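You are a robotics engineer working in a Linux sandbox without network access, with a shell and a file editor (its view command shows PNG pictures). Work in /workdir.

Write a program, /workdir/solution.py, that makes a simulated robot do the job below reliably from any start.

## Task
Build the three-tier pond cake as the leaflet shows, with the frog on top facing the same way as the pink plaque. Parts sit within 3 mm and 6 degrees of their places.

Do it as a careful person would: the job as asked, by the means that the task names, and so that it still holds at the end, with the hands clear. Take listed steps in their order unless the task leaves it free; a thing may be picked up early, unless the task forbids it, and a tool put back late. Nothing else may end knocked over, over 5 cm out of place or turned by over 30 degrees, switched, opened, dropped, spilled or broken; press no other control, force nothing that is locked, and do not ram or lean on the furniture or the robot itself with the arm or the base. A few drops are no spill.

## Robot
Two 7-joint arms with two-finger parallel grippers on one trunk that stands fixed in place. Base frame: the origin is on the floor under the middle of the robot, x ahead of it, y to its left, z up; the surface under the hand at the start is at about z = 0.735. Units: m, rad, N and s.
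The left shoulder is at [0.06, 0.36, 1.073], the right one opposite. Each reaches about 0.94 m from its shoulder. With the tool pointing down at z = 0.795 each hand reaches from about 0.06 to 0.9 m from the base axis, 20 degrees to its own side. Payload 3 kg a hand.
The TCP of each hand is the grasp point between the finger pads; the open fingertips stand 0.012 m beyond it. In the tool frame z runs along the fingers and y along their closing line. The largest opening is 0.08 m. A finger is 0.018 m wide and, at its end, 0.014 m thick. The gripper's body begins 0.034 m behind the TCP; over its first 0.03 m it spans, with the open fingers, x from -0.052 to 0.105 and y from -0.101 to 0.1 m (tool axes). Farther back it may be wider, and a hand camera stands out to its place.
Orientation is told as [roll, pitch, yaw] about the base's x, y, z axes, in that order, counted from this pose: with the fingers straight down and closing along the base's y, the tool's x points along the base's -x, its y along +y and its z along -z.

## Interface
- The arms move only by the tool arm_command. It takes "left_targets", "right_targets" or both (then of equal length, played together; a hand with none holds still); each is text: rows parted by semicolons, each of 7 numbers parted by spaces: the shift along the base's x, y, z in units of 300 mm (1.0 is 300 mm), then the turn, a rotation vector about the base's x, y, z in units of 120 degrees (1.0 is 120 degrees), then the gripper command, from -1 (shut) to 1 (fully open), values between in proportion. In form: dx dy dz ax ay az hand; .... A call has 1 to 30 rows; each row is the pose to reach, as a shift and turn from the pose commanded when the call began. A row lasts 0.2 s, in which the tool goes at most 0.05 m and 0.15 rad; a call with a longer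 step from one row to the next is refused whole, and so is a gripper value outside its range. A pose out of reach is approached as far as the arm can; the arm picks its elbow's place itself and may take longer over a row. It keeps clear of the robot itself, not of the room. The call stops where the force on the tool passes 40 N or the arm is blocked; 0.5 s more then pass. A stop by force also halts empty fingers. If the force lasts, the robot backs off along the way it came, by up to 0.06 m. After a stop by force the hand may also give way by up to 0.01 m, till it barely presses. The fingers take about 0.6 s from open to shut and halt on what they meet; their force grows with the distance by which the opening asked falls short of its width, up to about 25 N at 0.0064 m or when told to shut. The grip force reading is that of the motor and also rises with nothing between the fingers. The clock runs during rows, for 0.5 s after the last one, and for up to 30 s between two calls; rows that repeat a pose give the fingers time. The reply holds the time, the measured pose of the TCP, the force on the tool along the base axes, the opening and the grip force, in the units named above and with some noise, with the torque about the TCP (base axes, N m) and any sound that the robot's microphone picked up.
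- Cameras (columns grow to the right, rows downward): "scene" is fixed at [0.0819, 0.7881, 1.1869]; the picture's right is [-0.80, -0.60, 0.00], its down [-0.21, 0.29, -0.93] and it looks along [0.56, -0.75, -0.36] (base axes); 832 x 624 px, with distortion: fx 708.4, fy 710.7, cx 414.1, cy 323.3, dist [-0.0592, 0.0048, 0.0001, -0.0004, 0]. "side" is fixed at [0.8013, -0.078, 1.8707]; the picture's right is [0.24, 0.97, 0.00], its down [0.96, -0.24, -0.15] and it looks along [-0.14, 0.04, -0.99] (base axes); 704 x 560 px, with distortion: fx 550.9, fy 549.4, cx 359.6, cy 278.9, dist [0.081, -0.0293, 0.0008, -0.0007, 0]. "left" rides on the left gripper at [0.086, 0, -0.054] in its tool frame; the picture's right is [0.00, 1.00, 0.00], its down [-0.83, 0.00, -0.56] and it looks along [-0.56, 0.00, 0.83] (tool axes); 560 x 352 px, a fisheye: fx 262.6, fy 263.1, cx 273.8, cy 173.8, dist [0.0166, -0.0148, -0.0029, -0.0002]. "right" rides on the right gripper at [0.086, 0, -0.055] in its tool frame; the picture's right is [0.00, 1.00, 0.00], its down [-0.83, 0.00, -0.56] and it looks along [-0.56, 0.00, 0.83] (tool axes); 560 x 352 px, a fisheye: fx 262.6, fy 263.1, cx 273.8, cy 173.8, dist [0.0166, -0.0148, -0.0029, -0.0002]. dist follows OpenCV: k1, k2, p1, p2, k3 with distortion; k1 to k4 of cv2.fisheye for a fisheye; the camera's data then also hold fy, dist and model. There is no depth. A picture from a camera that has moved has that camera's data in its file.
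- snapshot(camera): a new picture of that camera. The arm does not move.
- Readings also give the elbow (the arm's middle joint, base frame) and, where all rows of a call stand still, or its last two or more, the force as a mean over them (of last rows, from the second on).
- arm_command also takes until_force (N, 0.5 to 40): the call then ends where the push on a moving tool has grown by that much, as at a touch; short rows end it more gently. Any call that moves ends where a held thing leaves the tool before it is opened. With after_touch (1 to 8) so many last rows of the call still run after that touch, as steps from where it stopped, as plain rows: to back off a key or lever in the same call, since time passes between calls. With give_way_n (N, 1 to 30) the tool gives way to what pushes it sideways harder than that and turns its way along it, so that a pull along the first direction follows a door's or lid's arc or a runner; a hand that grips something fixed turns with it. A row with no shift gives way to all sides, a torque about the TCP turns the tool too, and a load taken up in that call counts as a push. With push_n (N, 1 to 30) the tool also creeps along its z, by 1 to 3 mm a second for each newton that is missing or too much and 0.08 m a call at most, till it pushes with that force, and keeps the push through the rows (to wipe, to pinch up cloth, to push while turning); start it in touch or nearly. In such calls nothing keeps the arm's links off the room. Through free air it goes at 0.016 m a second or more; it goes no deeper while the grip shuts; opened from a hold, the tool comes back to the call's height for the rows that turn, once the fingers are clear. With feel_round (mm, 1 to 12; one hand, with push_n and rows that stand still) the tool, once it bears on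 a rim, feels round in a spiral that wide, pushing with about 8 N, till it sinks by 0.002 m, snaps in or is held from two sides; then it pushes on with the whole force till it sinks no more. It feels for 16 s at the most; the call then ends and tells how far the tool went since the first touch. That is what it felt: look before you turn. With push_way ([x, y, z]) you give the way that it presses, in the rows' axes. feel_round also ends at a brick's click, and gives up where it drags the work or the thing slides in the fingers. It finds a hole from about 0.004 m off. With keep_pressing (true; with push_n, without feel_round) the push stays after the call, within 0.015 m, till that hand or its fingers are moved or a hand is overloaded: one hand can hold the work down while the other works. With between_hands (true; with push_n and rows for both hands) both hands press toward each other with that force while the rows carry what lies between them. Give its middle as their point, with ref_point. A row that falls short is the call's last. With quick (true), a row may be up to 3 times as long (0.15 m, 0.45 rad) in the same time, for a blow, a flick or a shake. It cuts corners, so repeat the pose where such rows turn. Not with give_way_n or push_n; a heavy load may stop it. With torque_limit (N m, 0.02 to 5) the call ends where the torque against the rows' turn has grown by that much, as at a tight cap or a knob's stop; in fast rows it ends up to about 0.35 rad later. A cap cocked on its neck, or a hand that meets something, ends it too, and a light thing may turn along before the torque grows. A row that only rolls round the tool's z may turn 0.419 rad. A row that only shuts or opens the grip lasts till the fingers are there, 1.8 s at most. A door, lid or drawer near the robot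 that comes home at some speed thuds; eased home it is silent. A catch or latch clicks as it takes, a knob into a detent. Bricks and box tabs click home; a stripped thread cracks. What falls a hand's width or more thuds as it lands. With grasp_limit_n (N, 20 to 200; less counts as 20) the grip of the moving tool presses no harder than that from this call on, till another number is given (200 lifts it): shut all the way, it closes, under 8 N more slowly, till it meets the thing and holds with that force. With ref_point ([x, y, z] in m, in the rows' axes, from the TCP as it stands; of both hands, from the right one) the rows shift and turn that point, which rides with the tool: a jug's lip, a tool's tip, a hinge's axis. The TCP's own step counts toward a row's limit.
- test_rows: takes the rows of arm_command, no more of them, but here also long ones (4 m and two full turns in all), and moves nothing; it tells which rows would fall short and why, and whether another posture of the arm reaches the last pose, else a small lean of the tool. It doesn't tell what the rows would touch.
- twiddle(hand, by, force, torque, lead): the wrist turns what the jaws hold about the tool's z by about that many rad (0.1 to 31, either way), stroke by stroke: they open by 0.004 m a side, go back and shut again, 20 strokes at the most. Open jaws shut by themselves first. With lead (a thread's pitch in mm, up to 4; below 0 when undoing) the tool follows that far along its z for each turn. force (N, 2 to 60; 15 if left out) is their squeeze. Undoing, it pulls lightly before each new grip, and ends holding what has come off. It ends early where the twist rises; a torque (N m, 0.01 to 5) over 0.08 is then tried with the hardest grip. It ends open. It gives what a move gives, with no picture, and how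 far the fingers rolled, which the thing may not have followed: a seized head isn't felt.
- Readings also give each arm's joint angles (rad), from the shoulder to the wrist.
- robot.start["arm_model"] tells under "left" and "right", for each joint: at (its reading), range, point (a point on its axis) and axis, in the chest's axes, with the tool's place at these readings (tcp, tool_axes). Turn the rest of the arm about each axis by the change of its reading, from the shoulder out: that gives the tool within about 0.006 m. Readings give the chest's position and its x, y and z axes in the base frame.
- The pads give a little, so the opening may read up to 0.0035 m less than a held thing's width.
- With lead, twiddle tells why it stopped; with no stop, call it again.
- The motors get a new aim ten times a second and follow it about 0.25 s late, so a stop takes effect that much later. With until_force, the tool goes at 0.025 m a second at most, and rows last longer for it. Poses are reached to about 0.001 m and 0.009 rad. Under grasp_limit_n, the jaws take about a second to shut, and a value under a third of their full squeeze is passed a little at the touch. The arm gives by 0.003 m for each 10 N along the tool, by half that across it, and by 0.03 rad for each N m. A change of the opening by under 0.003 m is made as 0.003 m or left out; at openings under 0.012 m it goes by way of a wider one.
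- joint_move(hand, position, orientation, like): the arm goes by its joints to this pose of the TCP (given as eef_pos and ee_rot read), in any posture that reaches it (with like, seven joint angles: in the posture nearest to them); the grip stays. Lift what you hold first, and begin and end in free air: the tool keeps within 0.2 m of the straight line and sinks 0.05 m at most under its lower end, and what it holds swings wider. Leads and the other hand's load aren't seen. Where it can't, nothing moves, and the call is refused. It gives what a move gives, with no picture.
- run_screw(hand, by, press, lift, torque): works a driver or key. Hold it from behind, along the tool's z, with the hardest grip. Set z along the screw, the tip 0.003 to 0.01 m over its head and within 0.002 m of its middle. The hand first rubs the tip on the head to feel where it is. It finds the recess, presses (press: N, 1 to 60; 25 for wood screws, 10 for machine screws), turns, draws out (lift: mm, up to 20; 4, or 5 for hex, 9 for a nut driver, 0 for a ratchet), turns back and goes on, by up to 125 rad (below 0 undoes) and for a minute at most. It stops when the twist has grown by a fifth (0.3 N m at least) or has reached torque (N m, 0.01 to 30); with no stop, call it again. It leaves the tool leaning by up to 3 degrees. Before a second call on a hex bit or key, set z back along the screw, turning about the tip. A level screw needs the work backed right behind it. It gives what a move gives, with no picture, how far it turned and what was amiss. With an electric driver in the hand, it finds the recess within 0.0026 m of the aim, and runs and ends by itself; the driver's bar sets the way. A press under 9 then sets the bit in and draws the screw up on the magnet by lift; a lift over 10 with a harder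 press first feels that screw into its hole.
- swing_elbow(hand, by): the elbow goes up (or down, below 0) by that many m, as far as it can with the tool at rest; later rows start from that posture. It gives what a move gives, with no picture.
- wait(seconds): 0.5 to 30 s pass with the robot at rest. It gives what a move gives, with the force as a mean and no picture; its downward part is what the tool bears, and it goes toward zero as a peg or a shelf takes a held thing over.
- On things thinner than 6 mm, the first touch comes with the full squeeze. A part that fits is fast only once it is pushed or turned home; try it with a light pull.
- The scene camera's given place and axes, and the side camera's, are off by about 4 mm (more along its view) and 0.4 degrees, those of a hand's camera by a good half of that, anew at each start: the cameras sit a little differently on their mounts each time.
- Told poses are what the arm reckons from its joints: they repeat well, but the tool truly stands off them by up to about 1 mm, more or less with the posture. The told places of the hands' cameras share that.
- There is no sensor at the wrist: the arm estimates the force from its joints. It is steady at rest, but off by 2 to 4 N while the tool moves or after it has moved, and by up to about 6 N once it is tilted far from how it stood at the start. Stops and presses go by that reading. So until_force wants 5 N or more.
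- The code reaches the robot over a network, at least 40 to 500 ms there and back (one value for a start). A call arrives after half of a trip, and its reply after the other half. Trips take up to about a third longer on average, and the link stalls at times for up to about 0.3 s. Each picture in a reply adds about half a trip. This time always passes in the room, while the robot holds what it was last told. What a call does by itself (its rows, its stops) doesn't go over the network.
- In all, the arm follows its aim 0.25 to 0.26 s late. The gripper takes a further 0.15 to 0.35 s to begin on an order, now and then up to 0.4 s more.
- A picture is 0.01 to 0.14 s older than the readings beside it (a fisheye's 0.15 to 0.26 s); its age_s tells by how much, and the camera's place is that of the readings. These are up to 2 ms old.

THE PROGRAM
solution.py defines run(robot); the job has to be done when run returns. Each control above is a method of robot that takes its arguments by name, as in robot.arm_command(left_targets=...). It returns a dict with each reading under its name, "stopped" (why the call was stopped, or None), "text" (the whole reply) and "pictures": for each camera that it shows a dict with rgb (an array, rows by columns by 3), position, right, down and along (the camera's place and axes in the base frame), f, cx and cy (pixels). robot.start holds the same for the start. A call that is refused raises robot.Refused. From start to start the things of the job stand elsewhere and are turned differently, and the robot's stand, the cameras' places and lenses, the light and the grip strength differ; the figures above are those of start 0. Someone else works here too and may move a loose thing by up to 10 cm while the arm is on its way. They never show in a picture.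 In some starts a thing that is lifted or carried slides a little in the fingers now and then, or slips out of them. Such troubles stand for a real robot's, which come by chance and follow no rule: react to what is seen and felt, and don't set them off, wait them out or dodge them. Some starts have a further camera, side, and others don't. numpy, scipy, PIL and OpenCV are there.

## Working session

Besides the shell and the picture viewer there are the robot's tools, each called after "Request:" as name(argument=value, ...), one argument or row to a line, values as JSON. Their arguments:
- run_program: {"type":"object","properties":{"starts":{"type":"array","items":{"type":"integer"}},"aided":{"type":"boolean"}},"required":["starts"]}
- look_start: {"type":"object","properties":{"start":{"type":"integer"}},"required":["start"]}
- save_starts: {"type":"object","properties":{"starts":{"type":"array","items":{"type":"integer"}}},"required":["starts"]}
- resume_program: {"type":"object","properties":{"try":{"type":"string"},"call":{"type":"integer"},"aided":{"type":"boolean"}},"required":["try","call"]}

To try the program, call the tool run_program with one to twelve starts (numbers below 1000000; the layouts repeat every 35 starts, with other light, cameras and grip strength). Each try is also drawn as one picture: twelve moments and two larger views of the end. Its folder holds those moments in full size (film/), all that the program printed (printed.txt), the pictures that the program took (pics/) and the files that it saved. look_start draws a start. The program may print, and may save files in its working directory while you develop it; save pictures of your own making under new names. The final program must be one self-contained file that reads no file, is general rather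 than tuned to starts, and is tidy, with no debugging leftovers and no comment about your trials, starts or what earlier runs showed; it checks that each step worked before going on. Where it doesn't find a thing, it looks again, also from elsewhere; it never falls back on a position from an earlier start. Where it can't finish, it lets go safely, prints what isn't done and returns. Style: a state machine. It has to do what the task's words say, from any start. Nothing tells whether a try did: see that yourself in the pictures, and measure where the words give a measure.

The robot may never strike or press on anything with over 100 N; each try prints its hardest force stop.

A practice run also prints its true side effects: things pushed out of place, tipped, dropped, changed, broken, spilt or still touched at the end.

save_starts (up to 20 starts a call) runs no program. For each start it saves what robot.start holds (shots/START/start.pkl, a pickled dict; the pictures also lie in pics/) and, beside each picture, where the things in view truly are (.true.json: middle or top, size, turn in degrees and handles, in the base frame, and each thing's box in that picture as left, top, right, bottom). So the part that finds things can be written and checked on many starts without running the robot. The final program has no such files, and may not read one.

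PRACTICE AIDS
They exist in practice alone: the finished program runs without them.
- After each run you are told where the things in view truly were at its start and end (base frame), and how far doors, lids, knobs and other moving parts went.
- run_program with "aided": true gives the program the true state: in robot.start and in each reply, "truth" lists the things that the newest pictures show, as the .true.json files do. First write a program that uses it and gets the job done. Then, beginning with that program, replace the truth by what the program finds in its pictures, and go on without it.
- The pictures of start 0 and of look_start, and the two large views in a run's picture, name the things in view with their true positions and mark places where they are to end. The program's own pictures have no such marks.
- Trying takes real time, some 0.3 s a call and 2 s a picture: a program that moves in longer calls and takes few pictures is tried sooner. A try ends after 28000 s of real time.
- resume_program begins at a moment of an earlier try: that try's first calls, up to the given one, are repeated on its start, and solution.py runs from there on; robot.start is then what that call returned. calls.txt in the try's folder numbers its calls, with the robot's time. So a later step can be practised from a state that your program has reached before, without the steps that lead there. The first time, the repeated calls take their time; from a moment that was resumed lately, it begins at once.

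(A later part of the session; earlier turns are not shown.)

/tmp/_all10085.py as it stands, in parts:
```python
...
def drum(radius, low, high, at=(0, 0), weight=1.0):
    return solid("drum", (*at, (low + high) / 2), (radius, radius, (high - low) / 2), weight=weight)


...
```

```bash
cd /workdir && diff -r src /tmp/src_ctx_c; wc -l src/*.py; cat src/e_parts.py; cat dev/t_shape2.py
```

```text
diff -r src/e_parts.py /tmp/src_ctx_c/e_parts.py
24c24
<     return 89 * heading(np.array(angles) * DEG)[:, :2]
---
>     return 88 * heading(np.array(angles) * DEG)[:, :2]
27c27
< PILLAR_HOLES = ring_of(4, 43, 45 * DEG)
---
> PILLAR_HOLES = ring_of(4, 42.5, 45 * DEG)
59,61c59,61
<     [drum(127, 0, 8, weight=0.3), drum(110, 8, 69.8, weight=0.3), drum(105, 8, 70.5, weight=0)]
<     + sleeves(PILLAR_HOLES, 72, 8.2, 5)
<     + sleeves(outer_holes(0, 50, -50, 100, -100, 148, -148, 180), 72, 5.8, 2.3)), 0.55, "teal", sight=0.45)
---
>     [drum(126, 0, 8, weight=0.3), drum(108.9, 8, 69.6, weight=0.3), drum(104, 8, 70.5, weight=0)]
>     + sleeves(PILLAR_HOLES, 71.7, 8.1, 4.8)
>     + sleeves(outer_holes(0, 50, -50, 100, -100, 148, -148, 180), 71.7, 5.6, 2.4)), 0.55, "teal", sight=0.45)
   105 src/a_base.py
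   122 src/b_view.py
   131 src/c_shape.py
   138 src/d_fit.py
   168 src/e_parts.py
   175 src/f_arm.py
   454 src/g_world.py
   399 src/h_plan.py
   414 src/i_job.py
  2106 total


# ---------------------------------------------------------------- the parts (in millimetres, z from the foot, x to the front)

def sleeves(places, height, outer, inner, weights=(1, 0.5)):
    return [mark for at in places for mark in (disc(outer, height, at, weights[0]), disc(inner, height - 1, at, weights[1]))]


def egg_pair(x, y, z, half):
    return [solid("egg", (x, side * y, z), half) for side in (1, -1)]


def lily_shape(scale):
    petals = [solid("egg", (*(radius * scale * heading(angle))[:2], 25.3 + height * scale),
                    (8.8 * scale, 3.4 * scale, 1.1), euler("ZY", angle, -rise * DEG))
              for count, first, radius, height, rise in ((10, 0, 10.9, 3.5, 31), (8, 0, 8.1, 6, 54), (6, 17, 4.4, 7.4, 72))
              for angle in (first + np.arange(count) * 360 / count) * DEG]
    base = 12.7 * scale
    return Shape([drum(2.2, 0, 16), drum(base - 2.2, 16, 18, weight=0), disc(base - 2.2, 16, weight=0.5),
                  drum(base, 17.8, 25.2, weight=0.7), solid("egg", (0, 0, 31.7), np.array([3.2, 3.2, 2.3]) * scale)] + petals)


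def outer_holes(*angles):
    return 89 * heading(np.array(angles) * DEG)[:, :2]


PILLAR_HOLES = ring_of(4, 43, 45 * DEG)
TIER_HOLES = ring_of(4, 42)
RACK_HOLES = grid([-64, 0, 64], [-96, -32, 32, 96]).reshape(-1, 2)
PILLAR_RACK_HOLES = grid([-105], [480, 536, 592, 648]).reshape(-1, 2)
RACK_HEIGHT = 21
LEAFLET_LEAN = euler("Y", 30 * DEG)


@dataclass(eq=False)
class Kind:
    """A kind of thing. The lengths are in metres."""
    name: str
    shape: Shape
    least: float             # the quality of a fit from which it counts as seen
    colour: str = ""
    width: float = 0.0       # of its body, where it is gripped
    body: tuple = (0, 0)     # from where to where along its axis it is that wide
    grip: float = 0.0        # the TCP's place on its axis
    pin: float = 0.0         # how far it sinks into its seat
    repeat: float = 0.0      # the turn about its axis after which it looks the same; 0 where it is round
    keyed: bool = False      # whether its turn matters at its seat
    topples: bool = True
    sight: float = 0.36      # the distance up to which a picture tells how it lies
    fringe: float = 0.0      # how far soft tips stand out from its body

    @property
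    def footprint(self):
        """The radius that it takes up on the table, however it rests."""
        return self.shape.ball[1] if self.topples else np.hypot(*self.shape.hull[:, :2].T).max()


CAKE = Kind("large cake", Shape(
    [drum(127, 0, 8, weight=0.3), drum(110, 8, 69.8, weight=0.3), drum(105, 8, 70.5, weight=0)]
    + sleeves(PILLAR_HOLES, 72, 8.2, 5)
    + sleeves(outer_holes(0, 50, -50, 100, -100, 148, -148, 180), 72, 5.8, 2.3)), 0.55, "teal", sight=0.45)
RACKS = Kind("racks", Shape(
    [block((-86, 86), (-118, 118), (0, 20)), block((-123, -87), (459, 669), (0, 20))]
    + [block((x - 11, x + 11), (y - 11, y + 11), (0, 2), 0.2) for x, y in ((-97, 0), (97, 0), (-134, 564), (-76, 564))]
    + [disc(3.1, 20.1, at) for at in RACK_HOLES] + [disc(5.2, 20.1, at) for at in PILLAR_RACK_HOLES]), 0.5)
LEAFLET = Kind("leaflet", Shape(
    [solid("block", LEAFLET_LEAN @ (0, 0, 149) + (0, 0, 2.8), (0.3, 210, 149), LEAFLET_LEAN)]), 0.8)

PILLAR = Kind("pillar", Shape(
    [drum(4.7, 0, 15, weight=1.5), drum(10.5, 15, 17.2, weight=0.6), drum(9.2, 17.2, 56.8, weight=0.6), drum(10.3, 56.8, 59.8),
     disc(5.8, 59.9)]),
    0.5, "white", 0.020, (0.016, 0.06), 0.045, 0.016)
BULRUSH = Kind("bulrush", Shape(
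    [drum(2.2, 0, 16, weight=0.5), drum(5.8, 16, 16.9), drum(1.7, 16.9, 47), drum(6.3, 47, 73.4),
     drum(2.9, 42.8, 77.5, weight=0.5)]),
    0.5, "brown", 0.013, (0.043, 0.077), 0.062, 0.015)
PINK_LILY = Kind("pink lily", lily_shape(1), 0.38, "pink", 0.027, (0.016, 0.039), 0.035, 0.016, 180 * DEG,
                 sight=0.21, fringe=0.0055)
YELLOW_LILY = replace(PINK_LILY, name="yellow lily", colour="yellow")
WHITE_LILY = Kind("white lily", lily_shape(0.8), 0.27, "white", 0.022, (0.016, 0.037), 0.035, 0.016, 180 * DEG,
                  sight=0.19, fringe=0.0043)
MIDDLE_TIER = Kind("middle tier", Shape(
    [drum(65.6, 10.5, 13.4, weight=0), disc(65.8, 13.6, weight=0.5), drum(58, 13.4, 20, weight=0),
     drum(58.6, 20, 54.4, weight=0.5), drum(11, 55.8, 89), drum(3.8, 89, 103.6)]
    + [drum(4.2, 0, 10.5, at, 0) for at in PILLAR_HOLES] + sleeves(TIER_HOLES, 56, 5.2, 2.6, (0.2, 2))),
    0.4, "white", 0.022, (0.055, 0.089), 0.080, 0.010, 90 * DEG, keyed=True, topples=False)
SMALL_TIER = Kind("small tier", Shape(
    [drum(28.2, 0, 2.5, weight=0.15), drum(26.4, 1, 33.5), drum(26.9, 32.6, 34.2, weight=0), disc(25.4, 34.2),
     drum(3.8, 35.2, 49), disc(2.6, 50.2, weight=0.5)]),
    0.42, "pink", 0.055, (0, 0.036), 0.025, 0.015)
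LILY_PAD = Kind("lily pad", Shape(
    [drum(24, 0, 2.3, weight=0), disc(25.4, 0, weight=0.5), disc(26.1, 14.6, weight=0.7), disc(24, 14.7, weight=0.7),
     disc(23.7, 2.5, weight=0.5), disc(4.4, 3.1), disc(4.4, 0)]
    + [solid("block", 24.8 * heading(angle) + UP * 8.4, (0.4, 5, 5.9), euler("Z", angle), 0) for angle in np.arange(16) * 22.5 * DEG]),
    0.55, "green", 0.053, (0, 0.015), 0.015, 0.015)
FROG = Kind("frog", Shape(
    [solid("egg", (-0.3, 0, 10.8), (13.2, 14.1, 12.4)), solid("egg", (3.5, 0, 26.4), (11.6, 13.2, 7.6)),
     solid("egg", (11.3, 0, 11), (1.4, 8.4, 8.3))]
    + egg_pair(-1.6, 13.5, 7, (9.3, 4.4, 6.9)) + egg_pair(13.4, 11.1, 1.9, (4.4, 3.3, 2.8))
    + egg_pair(4.3, 7.4, 34.8, [4.7] * 3) + egg_pair(6.2, 7.4, 35.2, [3.9] * 3) + egg_pair(8.8, 7.4, 35.1, [1.8] * 3)),
    0.38, "green", 0.031, (0, 0.039), 0.030, 0.012, 360 * DEG, keyed=True)
PARTS = (MIDDLE_TIER, SMALL_TIER, LILY_PAD, FROG, BULRUSH, PINK_LILY, YELLOW_LILY, PILLAR, WHITE_LILY)

# The level tops on which a part may come to lie: their radius and height.
TOPS = {CAKE: (104, 70), MIDDLE_TIER: (55, 54.5), SMALL_TIER: (24, 35.5), LILY_PAD: (23, 2.5)}

# The leaflet: the step, the part, what it is set on, its places on the cake and the height of its foot.
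STEPS = (
    (2, PILLAR, CAKE, PILLAR_HOLES, 56),
    (3, BULRUSH, CAKE, outer_holes(148, 180, -148), 57),
    (4, PINK_LILY, CAKE, outer_holes(0, 100, -100), 56),
    (4, YELLOW_LILY, CAKE, outer_holes(50, -50), 56),
    (5, MIDDLE_TIER, CAKE, [(0, 0)], 106.5),
    (6, WHITE_LILY, MIDDLE_TIER, TIER_HOLES, 146.5),
    (7, SMALL_TIER, MIDDLE_TIER, [(0, 0)], 196.5),
    (8, LILY_PAD, SMALL_TIER, [(0, 0)], 232.5),
    (9, FROG, LILY_PAD, [(0, 0)], 235.5),
)


@dataclass(eq=False)
class Thing:
    kind: Kind
    pose: np.ndarray
    set_downs: int = 0       # how often it has been put back on the table

    @property
    def middle(self):
        """The middle of its body."""
        return self.pose[:3, 3] + self.pose[:3, 2] * np.mean(self.kind.body)

    @property
    def upright(self):
        return self.pose[2, 2] > 0.98

    @property
    def lying(self):
        """Whether its axis is so far off the vertical that the jaws must close square to it."""
        return abs(self.pose[2, 2]) <= 0.98

    @property
    def propped(self):
        """Whether it leans on something."""
        return 0.06 < abs(self.pose[2, 2]) < 0.998

    @property
    def upside_down(self):
        return self.pose[2, 2] < -0.7

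    def hides(self, eye, points):
        """Which of the points lie behind it, seen from the eye."""
        local = apply(np.linalg.inv(self.pose), np.vstack([eye, points]))
        eye, points = local[0], local[1:]
        middle, radius = self.kind.shape.ball
        hidden = np.linalg.norm(np.cross(unit(points - eye), middle - eye), axis=1) < radius
        if hidden.any():
            hidden[hidden] = self.kind.shape.hides(eye, points[hidden])
        return hidden


@dataclass(eq=False)
class Seat:
    """A place on the cake, and the part that has been seen to sit there."""
    step: int
    kind: Kind
    carrier: Kind
    place: np.ndarray
    part: Thing = None
from common import *
import functools
View.tensor=property(functools.lru_cache(70)(View.tensor.fget.__wrapped__)); View.grain=functools.lru_cache(140)(View.grain.__wrapped__)
def load(kind,n,lying=0):
    S=pickle.load(open('/tmp/pairs_%s.pkl'%kind.replace(' ','_'),'rb'))
    ps=sorted([p for p in S if p['pose'][2,2]>0.99 and (p['pose'][2,3]<0.7355 or kind=='bulrush' and abs(p['pose'][2,3]-0.741)<0.0006)],key=lambda p:-abs(p['tilt'])); idx=np.unique(np.round(np.linspace(0,1,n)**1.5*(len(ps)-1)).astype(int))
    ps=[ps[i] for i in idx]+[p for p in S if abs(p['pose'][2,2])<0.05 and p['pose'][2,3]<0.75][:lying]
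    return [[[fake_view(*w) for w in p['views']],p['pose'],p['tilt']] for p in ps]
def freedoms(K,pose):
    T=Thing(K,pose); return resting_freedoms(T)+([slide(UP,1*MM)] if T.lying else [])
def score(K,pairs,sh,show=False):
    tot=[];bias=[];q=[]
    for pr in pairs:
        views,pose,t=pr; fr=freedoms(K,pose); po=refine(views,sh,pose,fr,reaches=(2.5,1.5,1) if show else (1.5,1))
        tr=[Trace(v,sh,po) for v in views]; tot.append(np.mean([x.agreement(SHARP)[0]/x.lengths.sum() for x in tr]))
        if show:
            pr[1]=po; one=[refine([v],sh,po,fr) for v in views]; q.append([judge([v],sh,o).quality for v,o in zip(views,one)])
            bias.append((one[1]-one[0])[:3,3]@heading(yaw_of(views[1].tool)+np.pi)*1000)
    if show: print('   score %.3f'%np.mean(tot),'q',np.median(q,0).round(2),np.min(q,0).round(2),'bias %.2f sd %.2f'%(np.median(bias),np.std(bias)),flush=True)
    return np.mean(tot)
def tune(K,pairs,shape,P,steps=(0.4,0.2,0.1),unit={}):
    print(K.name,len(pairs)); score(K,pairs,K.shape,True)
    for step in steps:
        score(K,pairs,shape(P),True); best=score(K,pairs,shape(P))
        for k in P:
            for d in (step*unit.get(k,1),-step*unit.get(k,1)):
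                while (s:=score(K,pairs,shape({**P,k:P[k]+d})))>best+3e-4: best=s; P[k]=round(P[k]+d,3)
    print(P); score(K,pairs,shape(P),True)
def scaled(shape,s,z=1): return Shape([x._replace(map=np.diag([s,s,z,1])@x.map) for x in shape.solids])
def lily(p):
    s=p['s']
    petals=[solid("egg",(*(radius*s*heading(angle))[:2],p['z0']+height*s),(p['pl']*s,p['pw']*s,1.1),euler("ZY",angle,-rise*DEG))
        for count,first,radius,height,rise in ((10,0,p['r1'],p['h1'],p['a1']),(8,0,p['r2'],p['h2'],p['a2']),(6,17,p['r3'],p['h3'],p['a3'])) for angle in (first+np.arange(count)*360/count)*DEG]
    b=p['b']*s
    return Shape([drum(2.2,0,16),drum(b-p['e'],16,18,weight=0),disc(b-p['e'],16,weight=0.5),drum(b,p['b0'],p['b1'],weight=0.7),solid("egg",(0,0,p['cz']),np.array([3.2,3.2,2.3])*s)]+petals)
a=sys.argv[1]
if 'p' in a: tune(PILLAR,load('pillar',20,8),lambda p:Shape([drum(p['pr'],0,p['z0'],weight=1.5),drum(p['fr'],p['z0'],p['z1'],weight=0.6),drum(p['r'],p['z1'],p['z2'],weight=0.6),drum(p['tr'],p['z2'],p['z3']),disc(p['hr'],p['z3']+0.1)]),
    dict(pr=4.7,z0=15.6,fr=10.7,z1=17.8,r=9.4,z2=58,tr=10.5,z3=61,hr=5.9))
if 'b' in a: tune(BULRUSH,load('bulrush',24,4),lambda p:Shape([drum(2.2,0,p['z0'],weight=0.5),drum(p['cr'],p['z0'],p['z1']),drum(p['sr'],p['z1'],p['z2']),drum(p['r'],p['z2'],p['z3']),drum(p['er'],p['z4'],p['z5'],weight=0.5)]),
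    dict(z0=16.2,cr=5.9,z1=17.2,sr=1.7,z2=47.8,r=6.4,z3=74.6,er=2.9,z4=43.6,z5=78.7))
if 's' in a: tune(SMALL_TIER,load('small tier',16),lambda p:Shape([drum(p['br'],0,p['bh'],weight=0.15),drum(p['r'],p['z0'],p['z1']),drum(p['r']+0.5,p['z2']-1.6,p['z2'],weight=0),disc(p['r2'],p['z2']),drum(p['pr'],p['z2']+1,p['z3']),disc(2.6,p['z4'],weight=0.5)]),
    dict(br=28.7,bh=2.5,r=26.9,z0=1,z1=34.2,z2=34.9,r2=25.9,pr=3.9,z3=50,z4=51.2))
if 'm' in a: tune(MIDDLE_TIER,load('middle tier',16),lambda p:Shape([drum(p['br']-0.2,10.5,p['b1']-0.2,weight=0),disc(p['br'],p['b1'],weight=0.5),drum(p['r']-0.6,13.4,20,weight=0),drum(p['r'],p['z0'],p['z1'],weight=0.5),drum(p['cr'],p['z2'],p['z3']),drum(3.8,p['z3'],p['z4'])]+[drum(4.2,0,10.5,at,0) for at in PILLAR_HOLES]+[m for at in ring_of(4,p['hr']) for m in (disc(p['so'],p['sz'],at,0.2),disc(p['si'],p['sz']-1,at,2))]),
    dict(br=66.8,b1=13.8,r=59.5,z0=20,z1=55.2,cr=11.2,z2=56.7,z3=90.3,z4=105,hr=42.7,so=5.3,sz=56.8,si=2.6))
if 'd' in a: tune(LILY_PAD,load('lily pad',16),lambda p:Shape([drum(p['ri'],0,2.3,weight=0),disc(p['r0'],0,weight=0.5),disc(p['ro'],p['h'],weight=0.7),disc(p['ri'],p['h']+0.1,weight=0.7),disc(p['rf'],p['f'],weight=0.5),disc(p['hr'],p['hz']),disc(p['hr'],0)]+[solid("block",(p['ri']+0.8)*heading(angle)+UP*(p['h']-6.2),(0.4,5,5.9),euler("Z",angle),0) for angle in np.arange(16)*22.5*DEG]),
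    dict(ri=24.3,r0=25.7,ro=26.4,h=14.8,rf=24,f=2.5,hr=4.5,hz=3.1))
if 'f' in a: tune(FROG,load('frog',18,3),lambda p:scaled(FROG.shape,p['s'],p['z']),dict(s=1.015,z=1.01),unit=dict(s=0.025,z=0.025))
L=dict(z0=25.5,pl=8.9,pw=3.4,r1=11,h1=3.5,a1=31,r2=8.2,h2=6,a2=54,r3=4.4,h3=7.4,a3=72,b=12.8,e=2.2,b0=17.8,b1=25.4,cz=32)
if 'l' in a: tune(PINK_LILY,load('pink lily',12,5)+load('yellow lily',9,1),lambda p:lily({**p,'s':1}),dict(L),(0.4,0.2),dict(a1=8,a2=8,a3=8))
```

```bash
cd /workdir && export OPENBLAS_NUM_THREADS=1 && python - <<'E'
s=open('dev/t_shape2.py').read()
s=s.replace("drum(p['cr'],p['z0'],p['z1']),drum(p['sr']","drum(p['cr'],p['z0'],max(p['z1'],p['z0']+0.3)),drum(p['sr']")
open('dev/t_shape2.py','w').write(s)
E
cd dev && (timeout 550 python t_shape2.py b > /tmp/b.txt 2>&1 &) ; timeout 550 python t_shape2.py sf > /tmp/sf.txt 2>&1; sleep 5; cat /tmp/b.txt /tmp/sf.txt
```

```text
bulrush 28
   score 1.011 q [0.9  0.74] [0.5  0.59] bias 0.24 sd 0.41
   score 1.049 q [0.96 0.89] [0.51 0.65] bias 0.07 sd 0.41
   score 1.103 q [1.02 0.96] [0.52 0.71] bias 0.14 sd 0.37
   score 1.103 q [1.01 0.96] [0.54 0.74] bias 0.16 sd 0.37
{'z0': 17.0, 'cr': 6.0, 'z1': 17.2, 'sr': 2.0, 'z2': 47.6, 'r': 6.3, 'z3': 74.5, 'er': 2.8, 'z4': 43.6, 'z5': 78.3}
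   score 1.116 q [1.04 0.98] [0.52 0.73] bias 0.12 sd 0.38
small tier 16
   score 0.675 q [0.65 0.61] [0.48 0.41] bias 0.45 sd 0.57
   score 1.060 q [1.04 1.  ] [0.83 0.81] bias 0.27 sd 0.37
   score 1.068 q [1.06 1.02] [0.84 0.78] bias 0.28 sd 0.37
   score 1.069 q [1.06 1.02] [0.84 0.78] bias 0.30 sd 0.38
{'br': 28.6, 'bh': 2.5, 'r': 27.0, 'z0': 1, 'z1': 34.2, 'z2': 34.9, 'r2': 25.9, 'pr': 3.9, 'z3': 49.2, 'z4': 51.2}
   score 1.070 q [1.06 1.02] [0.85 0.78] bias 0.29 sd 0.36
frog 17
   score 0.689 q [0.59 0.67] [0.34 0.46] bias 0.13 sd 0.23
   score 0.740 q [0.64 0.73] [0.36 0.52] bias 0.08 sd 0.27
   score 0.741 q [0.64 0.73] [0.36 0.52] bias 0.06 sd 0.27
   score 0.741 q [0.64 0.73] [0.36 0.52] bias 0.06 sd 0.27
{'s': 1.015, 'z': 1.01}
   score 0.741 q [0.64 0.73] [0.36 0.52] bias 0.09 sd 0.28
```

```bash
cd /workdir && cat src/a_base.py src/b_view.py src/c_shape.py src/d_fit.py
```

```text
"""Builds the three-tier pond cake of the leaflet with two arms and their hand cameras."""
import itertools
from collections import namedtuple
from dataclasses import dataclass, replace
from functools import cached_property, lru_cache

import cv2
import numpy as np
from scipy import ndimage
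from scipy.linalg import expm
from scipy.optimize import linear_sum_assignment
from scipy.spatial.transform import Rotation

MM = 0.001
DEG = np.pi / 180
UP = np.array([0.0, 0.0, 1.0])
TABLE_Z = 0.735
HANDS = ("left", "right")


class Trouble(Exception):
    """A step did not work out."""


class NoWay(Trouble):
    """An arm has no free way to its goal."""


# ---------------------------------------------------------------- geometry

def unit(v):
    return v / (np.linalg.norm(v, axis=-1, keepdims=True) + 1e-12)


def dot(a, b):
    return (a * b).sum(-1)


def turn(vector):
    return Rotation.from_rotvec(vector).as_matrix()


def euler(order, *angles):
    """Rotations about the turning axes, in this order, for arrays of angles."""
    angles = np.stack(np.broadcast_arrays(*angles), -1)
    return Rotation.from_euler(order, angles.reshape(-1, len(order))).as_matrix().reshape(angles.shape[:-1] + (3, 3))


def heading(angle):
    """The level unit vector(s) at this angle from the base's x."""
    return np.stack([np.cos(angle), np.sin(angle), np.zeros_like(angle)], -1)


def wrap(angle):
    return (angle + np.pi) % (2 * np.pi) - np.pi


def frame(position=(0, 0, 0), rotation=np.eye(3)):
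    """A pose, or an array of them, as 4 x 4 matrices."""
    f = np.zeros(np.broadcast_shapes(np.shape(position)[:-1], rotation.shape[:-2]) + (4, 4))
    f[..., :3, :3], f[..., :3, 3], f[..., 3, 3] = rotation, position, 1
    return f


def standing(x, y, z, yaw=0.0):
    return frame((x, y, z), turn(UP * yaw))


def apply(f, points):
    """The points (n x 3) of a frame, or of each of an array of frames, in the frame's parent."""
    return points @ np.swapaxes(f[..., :3, :3], -1, -2) + f[..., None, :3, 3]


def shifted(f, shift):
    return frame(f[..., :3, 3] + shift, f[..., :3, :3])


def at_height(f, z):
    return shifted(f, UP * (z - f[2, 3]))


def bearing_of(direction):
    return np.arctan2(direction[1], direction[0])


def yaw_of(f):
    return bearing_of(f[:3, 0])


def tilt_of(tool):
    return np.arctan2(-tool[2, 0], -tool[2, 2])


def gap(a, b):
    """The level distance between two points."""
    return float(np.hypot(a[0] - b[0], a[1] - b[1]))


def grid(*axes):
    return np.stack(np.meshgrid(*axes, indexing="ij"), -1)


def tool_axes(yaw, tilt, roll=0.0):
    """The tool's axes. At yaw 0 the camera is on the robot's side; a positive tilt lowers it."""
    return euler("ZYX", yaw, np.negative(tilt), roll) @ np.diag([-1.0, 1.0, -1.0])


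# ---------------------------------------------------------------- pictures

# Hue from, hue to (degrees), least and greatest saturation.
COLOURS = {
    "teal": (155, 200, 0.22, 1.0),
    "white": (0, 360, 0.0, 0.33),
    "yellow": (42, 66, 0.55, 1.0),
    "pink": (310, 360, 0.18, 1.0),
    "green": (75, 150, 0.25, 1.0),
    "brown": (3, 30, 0.45, 1.0),
}
SHARP = 0.6


class View:
    """A picture of an arm's camera, with that camera's pose and lens."""

    def __init__(self, picture, arm):
        self.hand, self.tool, self.opening = arm.hand, arm.tool, arm.opening
        self.pose = arm.tool @ arm.camera
        self.rgb = np.asarray(picture["rgb"], np.uint8)
        self.focal = np.array([picture["f"], picture["fy"]])
        self.centre = np.array([picture["cx"], picture["cy"]])
        self.bend = np.r_[picture["dist"][3::-1], 1]

    @property
    def eye(self):
        return self.pose[:3, 3]

    def project(self, points):
        c = (points - self.eye) @ self.pose[:3, :3]
        r = np.hypot(c[..., 0], c[..., 1]) + 1e-12
        angle = np.minimum(np.arctan2(r, c[..., 2]), 1.35)
        return c[..., :2] * (angle * np.polyval(self.bend, angle ** 2) / r)[..., None] * self.focal + self.centre

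    @staticmethod
    def sample(image, pixels):
        """The image's values at these pixels (any shape of array), 0 outside it."""
        flat = np.asarray(pixels, np.float32).reshape(-1, 2)
        padded = np.zeros((-(-len(flat) // 1024) * 1024 + 1024, 2), np.float32)
        padded[:len(flat)] = flat
        values = cv2.remap(image, padded.reshape(-1, 1024, 2), None, cv2.INTER_LINEAR)
        return values.reshape((-1,) + image.shape[2:])[:len(flat)].reshape(pixels.shape[:-1] + image.shape[2:])

    @cached_property
    def valid(self):
        """1 where the picture shows the room and not the lens's rim or the own hand."""
        height, width = self.rgb.shape[:2]
        mask = np.zeros((height, width), np.uint8)
        mask[2:-2, 2:-2] = 1
        off = (grid(np.arange(width), np.arange(height)) - self.centre) / self.focal
        mask[np.linalg.norm(off, axis=-1).T > 1.04] = 0
        for corners in hand_outline(self.opening):
            self.fill(mask, apply(self.tool, corners), 0)
        return mask.astype(np.float32)

    def fill(self, mask, points, value):
        cv2.fillConvexPoly(mask, cv2.convexHull(np.round(self.project(points)).astype(np.int32)), value)

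    @property
    @lru_cache(12)
    def tensor(self):
        """The structure tensor of the picture, in units of what counts as a faint edge."""
        image = cv2.GaussianBlur(np.sqrt(self.rgb.astype(np.float32) + 16), (0, 0), 0.6)
        gx, gy = cv2.Scharr(image, -1, 1, 0) / 32, cv2.Scharr(image, -1, 0, 1) / 32
        tensor = np.dstack([dot(gx, gx) - dot(gy, gy), 2 * dot(gx, gy), dot(gx, gx) + dot(gy, gy)])
        lit = (self.valid > 0) & (self.rgb.min(2) < 250)
        return tensor * self.valid[..., None] / (4 * np.percentile(tensor[..., 2][lit], 40) + 0.012)

    @property
    @lru_cache(12)
    def ridges(self):
        """The crest of each edge as a vector at twice the angle of its normal; all clear edges are equally strong."""
        doubled, strength = unit(self.tensor[..., :2]), np.sqrt(self.tensor[..., 2])
        across = 1.3 * heading(np.arctan2(doubled[..., 1], doubled[..., 0]) / 2)[..., :2]
        pixels = np.dstack(np.indices(strength.shape, np.float32)[::-1])
        beside = sum(cv2.remap(strength, pixels + side * across, None, cv2.INTER_LINEAR) for side in (1, -1)) / 2
        return 2 * doubled * np.clip((strength - beside) / (0.25 * strength + 0.5), 0, 1)[..., None]

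    @lru_cache(24)
    def grain(self, blur):
        """The ridges, blurred by so many pixels."""
        return cv2.GaussianBlur(self.ridges, (0, 0), blur) * float(np.sqrt(blur / SHARP))

    @cached_property
    def busy(self):
        """How strongly edges of several directions meet round each pixel."""
        spread = cv2.GaussianBlur(self.tensor / (self.tensor[..., 2:] + 3), (0, 0), 4)
        return spread[..., 2] - np.hypot(spread[..., 0], spread[..., 1])

    @cached_property
    def colours(self):
        """A mask for each colour, with the picture's commonest pale tint taken for grey."""
        image = cv2.GaussianBlur(self.rgb.astype(np.float32) / 255, (0, 0), 0.7)
        lit = (image.min(2) > 0.15) & (image.max(2) < 0.96) & (self.valid > 0)
        tints = np.log(image[lit][:, ::2] / image[lit][:, 1:2])
        counts, reds, blues = np.histogram2d(*tints.T, 40, [[-0.2, 0.3], [-0.3, 0.2]])
        red, blue = np.unravel_index(ndimage.gaussian_filter(counts, 1.5).argmax(), counts.shape)
        image /= np.exp([reds[red:red + 2].mean(), 0, blues[blue:blue + 2].mean()])
        hue, saturation, value = cv2.split(cv2.cvtColor(image, cv2.COLOR_RGB2HSV))
        return {name: (hue >= first) & (hue <= last) & (saturation >= least) & (saturation <= most) & (value > 0.06)
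                for name, (first, last, least, most) in COLOURS.items()}

    def colour(self, name):
        return self.colours[name] * self.valid

    def shows(self, points):
        return self.sample(self.valid, self.project(points)) > 0.9


def hand_outline(opening):
    """Point sets, in the tool's frame, whose hulls cover the hand in its own camera's picture."""
    half = opening / 2 / MM
    sets = [grid([-22, 23], [y, y + 26], [-34, -50]) for y in range(-104, 104, 26)]
    for side in (1, -1):
        y = side * half
        pad = grid([-10, 11], [y - side, y + side * 16], [13.5, -6]).reshape(-1, 3)
        root = grid([-13, 13], [y + side * 10, y + side * 28], [-20, -40]).reshape(-1, 3)
        sets += [pad, np.r_[grid([-10, 11], [y + side * 8, y + side * 17], [-4]).reshape(-1, 3), root]]
    return [s.reshape(-1, 3) * MM for s in sets]


# ---------------------------------------------------------------- shapes

# A solid is the unit ball, cylinder or cube under a linear map. Its sizes are given in millimetres.
Solid = namedtuple("Solid", "form map weight")
ROUND = {"egg": (1, 1, 1), "drum": (1, 1, 0), "disc": (1, 1, 0), "block": (0, 0, 0)}
Outline = namedtuple("Outline", "points tangents weights")


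def solid(form, middle, half, axes=np.eye(3), weight=1.0):
    return Solid(form, frame(np.multiply(middle, MM), axes * np.multiply(half, MM)), weight)


def drum(radius, low, high, at=(0, 0), weight=1.0):
    return solid("drum", (*at, (low + high) / 2), (radius, radius, (high - low) / 2), weight=weight)


def block(x, y, z, weight=1.0):
    """A block from its ranges along the axes."""
    return solid("block", np.mean([x, y, z], 1), np.ptp([x, y, z], axis=1) / 2, weight=weight)


def disc(radius, height, at=(0, 0), weight=1.0):
    """A round mark on a level face."""
    return solid("disc", (*at, height), (radius, radius, 0.01), weight=weight)


def ring_of(count, radius, first=0.0):
    return radius * heading(first + np.arange(count) * 2 * np.pi / count)[:, :2]


def circle(count):
    angles = np.arange(count) * 2 * np.pi / count
    return heading(angles), heading(angles + np.pi / 2) * 2 * np.pi / count


def stroke(middle, direction, count):
    steps = (np.arange(count) + 0.5) * 2 / count - 1
    return middle + steps[:, None] * direction, np.tile(direction * 2 / count, (count, 1))


class Shape:
    """A union of solids, and the lines that it shows in a picture."""

    def __init__(self, solids):
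        self.solids = solids
        self.maps = np.array([s.map for s in solids])
        self.half = np.linalg.norm(self.maps[:, :3, :3], axis=1)
        self.unmaps = np.linalg.inv(self.maps)
        self.round = np.array([ROUND[s.form] for s in solids])[:, None]
        self.core = np.array([1 - 0.2 * MM / half if s.form != "disc" else np.full(3, 1e-3)
                              for s, half in zip(solids, self.half)])[:, None]
        self.rough_outlines = {}

    def hides(self, eye, points):
        """Which of the points lie behind the shape or in it, seen from the eye."""
        start = apply(self.unmaps, eye[None]) / self.core
        way = apply(self.unmaps, points) / self.core - start + 1e-9
        a, b, c = (dot(u * self.round, v) for u, v in ((way, way), (start, way), (start, start)))
        a = a + 1e-9
        square = b * b - a * (c - 1)
        root = np.sqrt(np.maximum(square, 0))
        enter = np.maximum((-b - root) / a, ((-np.sign(way) - start) / way).max(-1))
        leave = np.minimum((-b + root) / a, ((np.sign(way) - start) / way).min(-1))
        return ((square > 0) & (enter < np.minimum(leave, 1)) & (leave > 0)).any(0)

    @staticmethod
    def _lines(form, half, eye):
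        """Points and tangents on the lines of a unit solid."""
        def count(size):
            return int(np.clip(size / (2.5 * MM), 2, 14 + size / (12 * MM)))

        points, tangents = circle(3 * count(half[0] + half[1]) + 4)
        if form == "egg":
            basis = np.linalg.svd(eye[None])[2][1:] * np.sqrt(max(1 - 1 / (eye @ eye), 0))
            return [(eye / (eye @ eye) + points[:, :2] @ basis, tangents[:, :2] @ basis)]
        if form == "disc":
            return [(points, tangents)]
        if form == "block":
            axes = np.eye(3)
            return [stroke(u * axes[k - 1] + v * axes[k - 2], axes[k], count(2 * half[k]))
                    for k in range(3) for u in (-1, 1) for v in (-1, 1)]
        toward, spread = np.arctan2(eye[1], eye[0]), np.arccos(1 / max(np.hypot(eye[0], eye[1]), 1))
        return ([(points + end * UP, tangents) for end in (-1, 1)]
                + [stroke(heading(toward + side * spread), UP, count(2 * half[2])) for side in (-1, 1) if spread])

    def outline(self, eye):
        """The lines that an eye at this place in the shape's frame sees."""
        parts = [(apply(s.map, points), tangents @ s.map[:3, :3].T, np.full(len(points), s.weight))
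                 for s, half, there in zip(self.solids, self.half, apply(self.unmaps, eye[None])[:, 0]) if s.weight
                 for points, tangents in self._lines(s.form, half, there)]
        points, tangents, weights = (np.concatenate(column) for column in zip(*parts))
        seen = ~self.hides(eye, points)
        return Outline(points[seen], tangents[seen], weights[seen])

    def rough_outline(self, eye):
        """The outline for an eye in about that direction."""
        key = tuple(np.round(unit(eye) * 5).astype(int))
        if key not in self.rough_outlines:
            self.rough_outlines[key] = self.outline(unit(np.array(key, float)) * 0.25)
        return self.rough_outlines[key]

    def surface(self, spacing):
        """Points that cover the surface."""
        points = []
        for s, half in zip(self.solids, self.half):
            ticks = [np.linspace(-1, 1, int(2 * size / spacing) + 2 + is_round)
                     for size, is_round in zip(half, ROUND[s.form])]
            faces = [grid(*ticks[:k], [-1.0, 1.0], *ticks[k + 1:]).reshape(-1, 3) for k in range(3)]
            cube, is_round = np.unique(np.concatenate(faces), axis=0), np.array(ROUND[s.form], bool)
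            if is_round.any():
                cube[:, is_round] = unit(cube[:, is_round]) * abs(cube[:, is_round]).max(1, keepdims=True)
            points.append(apply(s.map, cube))
        return np.concatenate(points)

    @cached_property
    def skin(self):
        return self.surface(2 * MM)

    @cached_property
    def hull(self):
        """Fewer points on the surface."""
        points = self.surface(6 * MM)
        return points[np.unique(np.round(points / (5 * MM)), axis=0, return_index=True)[1]]

    @cached_property
    def ball(self):
        """The middle and the radius of a ball round the shape."""
        middle = (self.hull.min(0) + self.hull.max(0)) / 2
        return middle, np.linalg.norm(self.hull - middle, axis=1).max() + 3 * MM


# ---------------------------------------------------------------- fitting shapes to pictures

def slide(direction, spread):
    """A freedom of a fit: a shift of about this spread."""
    freedom = np.zeros((4, 4))
    freedom[:3, 3] = np.multiply(direction, spread)
    return freedom


def pivot(axis, point, spread):
    """A freedom of a fit: a turn of about this spread."""
    freedom = np.zeros((4, 4))
    freedom[:3, :3] = np.cross(np.eye(3), np.multiply(axis, spread))
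    freedom[:3, 3] = -freedom[:3, :3] @ point
    return freedom


def slides(spreads, axes=np.eye(3)):
    return [slide(axis, spread) for axis, spread in zip(axes.T, spreads)]


def pivots(spreads, point, axes=np.eye(3)):
    return [pivot(axis, point, spread) for axis, spread in zip(axes.T, spreads)]


def motion(freedoms, amounts):
    return expm(np.tensordot(amounts, freedoms, 1))


class Trace:
    """The lines of a shape at a pose as they lie in one view. From close by, all margins in pixels are wider."""

    def __init__(self, view, shape, pose, cover=(), rough=False):
        eye = (view.eye - pose[:3, 3]) @ pose[:3, :3]
        outline = shape.rough_outline(eye) if rough else shape.outline(eye)
        self.view, self.points = view, apply(pose, outline.points)
        self.pixels = view.project(self.points)
        self.zoom = np.clip(round(0.33 / np.linalg.norm(eye - shape.ball[0])) / 2, 1, 3)
        tangents = (view.project(self.points + 0.1 * outline.tangents @ pose[:3, :3].T) - self.pixels) * 10
        self.normals = unit(tangents[:, ::-1] * (1, -1))
        self.whole = np.linalg.norm(tangents, axis=1) * outline.weights
        self.lengths = self.whole * (view.sample(view.valid, self.pixels) > 0.9)
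        for other in cover:
            self.lengths = self.lengths * ~other.hides(view.eye, self.points)
        self.doubled = np.c_[self.normals[:, 0] ** 2 - self.normals[:, 1] ** 2, 2 * self.normals.prod(1)]

    def moves(self, shifts):
        """The pixels by which each point moves with each of these shifts of the shape."""
        rates = (self.view.project(self.points + np.eye(3)[:, None] * MM) - self.pixels) / MM
        return (shifts.astype(np.float32) @ rates.reshape(3, -1).astype(np.float32)).reshape(len(shifts), -1, 2)

    def agreement(self, blur, shifts=np.zeros((1, 3))):
        """The length of line that the picture bears out, for each of these shifts."""
        found = self.view.sample(self.view.grain(blur * self.zoom), self.pixels.astype(np.float32) + self.moves(shifts))
        return found.reshape(len(shifts), -1) @ (self.doubled * self.lengths[:, None]).ravel().astype(np.float32)

    def misses(self, reach):
        """How far across each line the picture's nearest edge lies, and how much that counts."""
        reach = reach * self.zoom
        steps = np.arange(-2.5 * reach - 0.5, 2.5 * reach + 1, 0.5)
        across = self.pixels[:, None] + steps[:, None] * self.normals[:, None]
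        strength = np.sqrt(np.maximum(dot(self.view.sample(self.view.tensor, across)[..., :2], self.doubled[:, None]), 0))
        before, here, after = strength[:, :-2], strength[:, 1:-1], strength[:, 2:]
        miss = steps[1:-1] + 0.25 * (before - after) / np.minimum(before + after - 2 * here, -1e-9)
        trust = ((here >= before) & (here > after)) * here ** 2 / (here ** 2 + 1) * np.exp(-0.5 * (miss / reach) ** 2)
        best = np.arange(len(trust)), trust.argmax(1)
        return np.clip(miss[best], steps[0], steps[-1]), trust[best] * self.lengths / (3 * self.zoom ** 2)

    def rates(self, freedoms):
        """How many pixels each line moves across itself with each freedom."""
        moved = self.view.project(self.points + 0.01 * apply(np.array(freedoms), self.points))
        return dot(moved - self.pixels, self.normals).T * 100


def solve(rows, amounts):
    """The next amounts of a fit's freedoms, from (rates, misses, weights) of its traces."""
    rates, misses, weights = (np.concatenate(column) for column in zip(*rows))
    normal = rates.T @ (rates * weights[:, None]) + np.eye(len(amounts))
    return amounts + np.linalg.solve(normal, rates.T @ (weights * misses) - amounts)


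def refine(views, shape, pose, freedoms, cover=(), reaches=(2.5, 2, 1.5, 1.2, 1)):
    """The pose near the given one at which the shape's lines lie best on the pictures' edges."""
    amounts = np.zeros(len(freedoms))
    for reach in reaches:
        traces = [Trace(view, shape, motion(freedoms, amounts) @ pose, cover) for view in views]
        amounts = solve([(t.rates(freedoms), *t.misses(reach)) for t in traces], amounts)
    return motion(freedoms, amounts) @ pose


Match = namedtuple("Match", "pose quality shown")


def judge(views, shape, pose, cover=(), blur=SHARP):
    """The share of the shape's lines that the pictures bear out, in their worst direction, and the share in sight."""
    traces = [Trace(view, shape, pose, cover) for view in views]
    borne = np.concatenate([dot(t.view.sample(t.view.grain(blur * t.zoom), t.pixels), t.doubled) for t in traces])
    directions = heading(np.arange(8) * np.pi / 8)[:, :2]
    weights = np.concatenate([t.lengths[:, None] * (t.normals @ directions.T) ** 2 for t in traces])
    return Match(pose, (borne @ weights / (weights.sum(0) + 1)).min(),
                 max(t.lengths.sum() / (t.whole.sum() + 1e-6) for t in traces))


def search(views, shape, poses, shifts, blur, rough=True):
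    """Each pose moved by its best shift, with how well it fits there; the best come first."""
    found = []
    for pose in poses:
        traces = [Trace(view, shape, pose, rough=rough) for view in views]
        total = sum(t.agreement(blur, shifts) for t in traces) / (sum(t.lengths.sum() for t in traces) + 1e-6)
        found.append((total.max(), shifted(pose, shifts[total.argmax()])))
    return sorted(found, key=lambda item: -item[0])


def square(half, step, axes=np.eye(3)[:2]):
    ticks = np.arange(-round(half / step), round(half / step) + 1) * step
    return grid(ticks, ticks).reshape(-1, 2) @ axes


def calibrate(views, shape, pose):
    """Finds how a hand's camera sits on its mount, with the pose of a shape that it has seen from several sides."""
    loose = slides([0.005] * 2) + [pivot(UP, pose[:3, 3], 2 * DEG)]
    play = slides([0.002, 0.002, 0.003]) + pivots([0.3 * DEG] * 3, np.zeros(3))
    amounts, nearby, told = np.zeros(9), square(0.01, 0.001), [view.pose for view in views]
    for reach in (None, None, 3, 2, 1.5, 1.2, 1, 0):
        found, mount, rows = motion(loose, amounts[:3]) @ pose, motion(play, amounts[3:]), []
        for view, camera in zip(views, told):
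            view.pose = camera @ mount
            trace = Trace(view, shape, found)
            rates = trace.rates(loose + [-view.pose @ freedom @ np.linalg.inv(view.pose) for freedom in play])
            if reach:
                rows.append((rates, *trace.misses(reach)))
            else:
                best = trace.agreement(1.2, nearby).argmax()
                rows.append((rates, dot(trace.moves(nearby[[best]])[0], trace.normals), trace.lengths / 30))
        amounts = solve(rows, amounts)
    return found, mount
```

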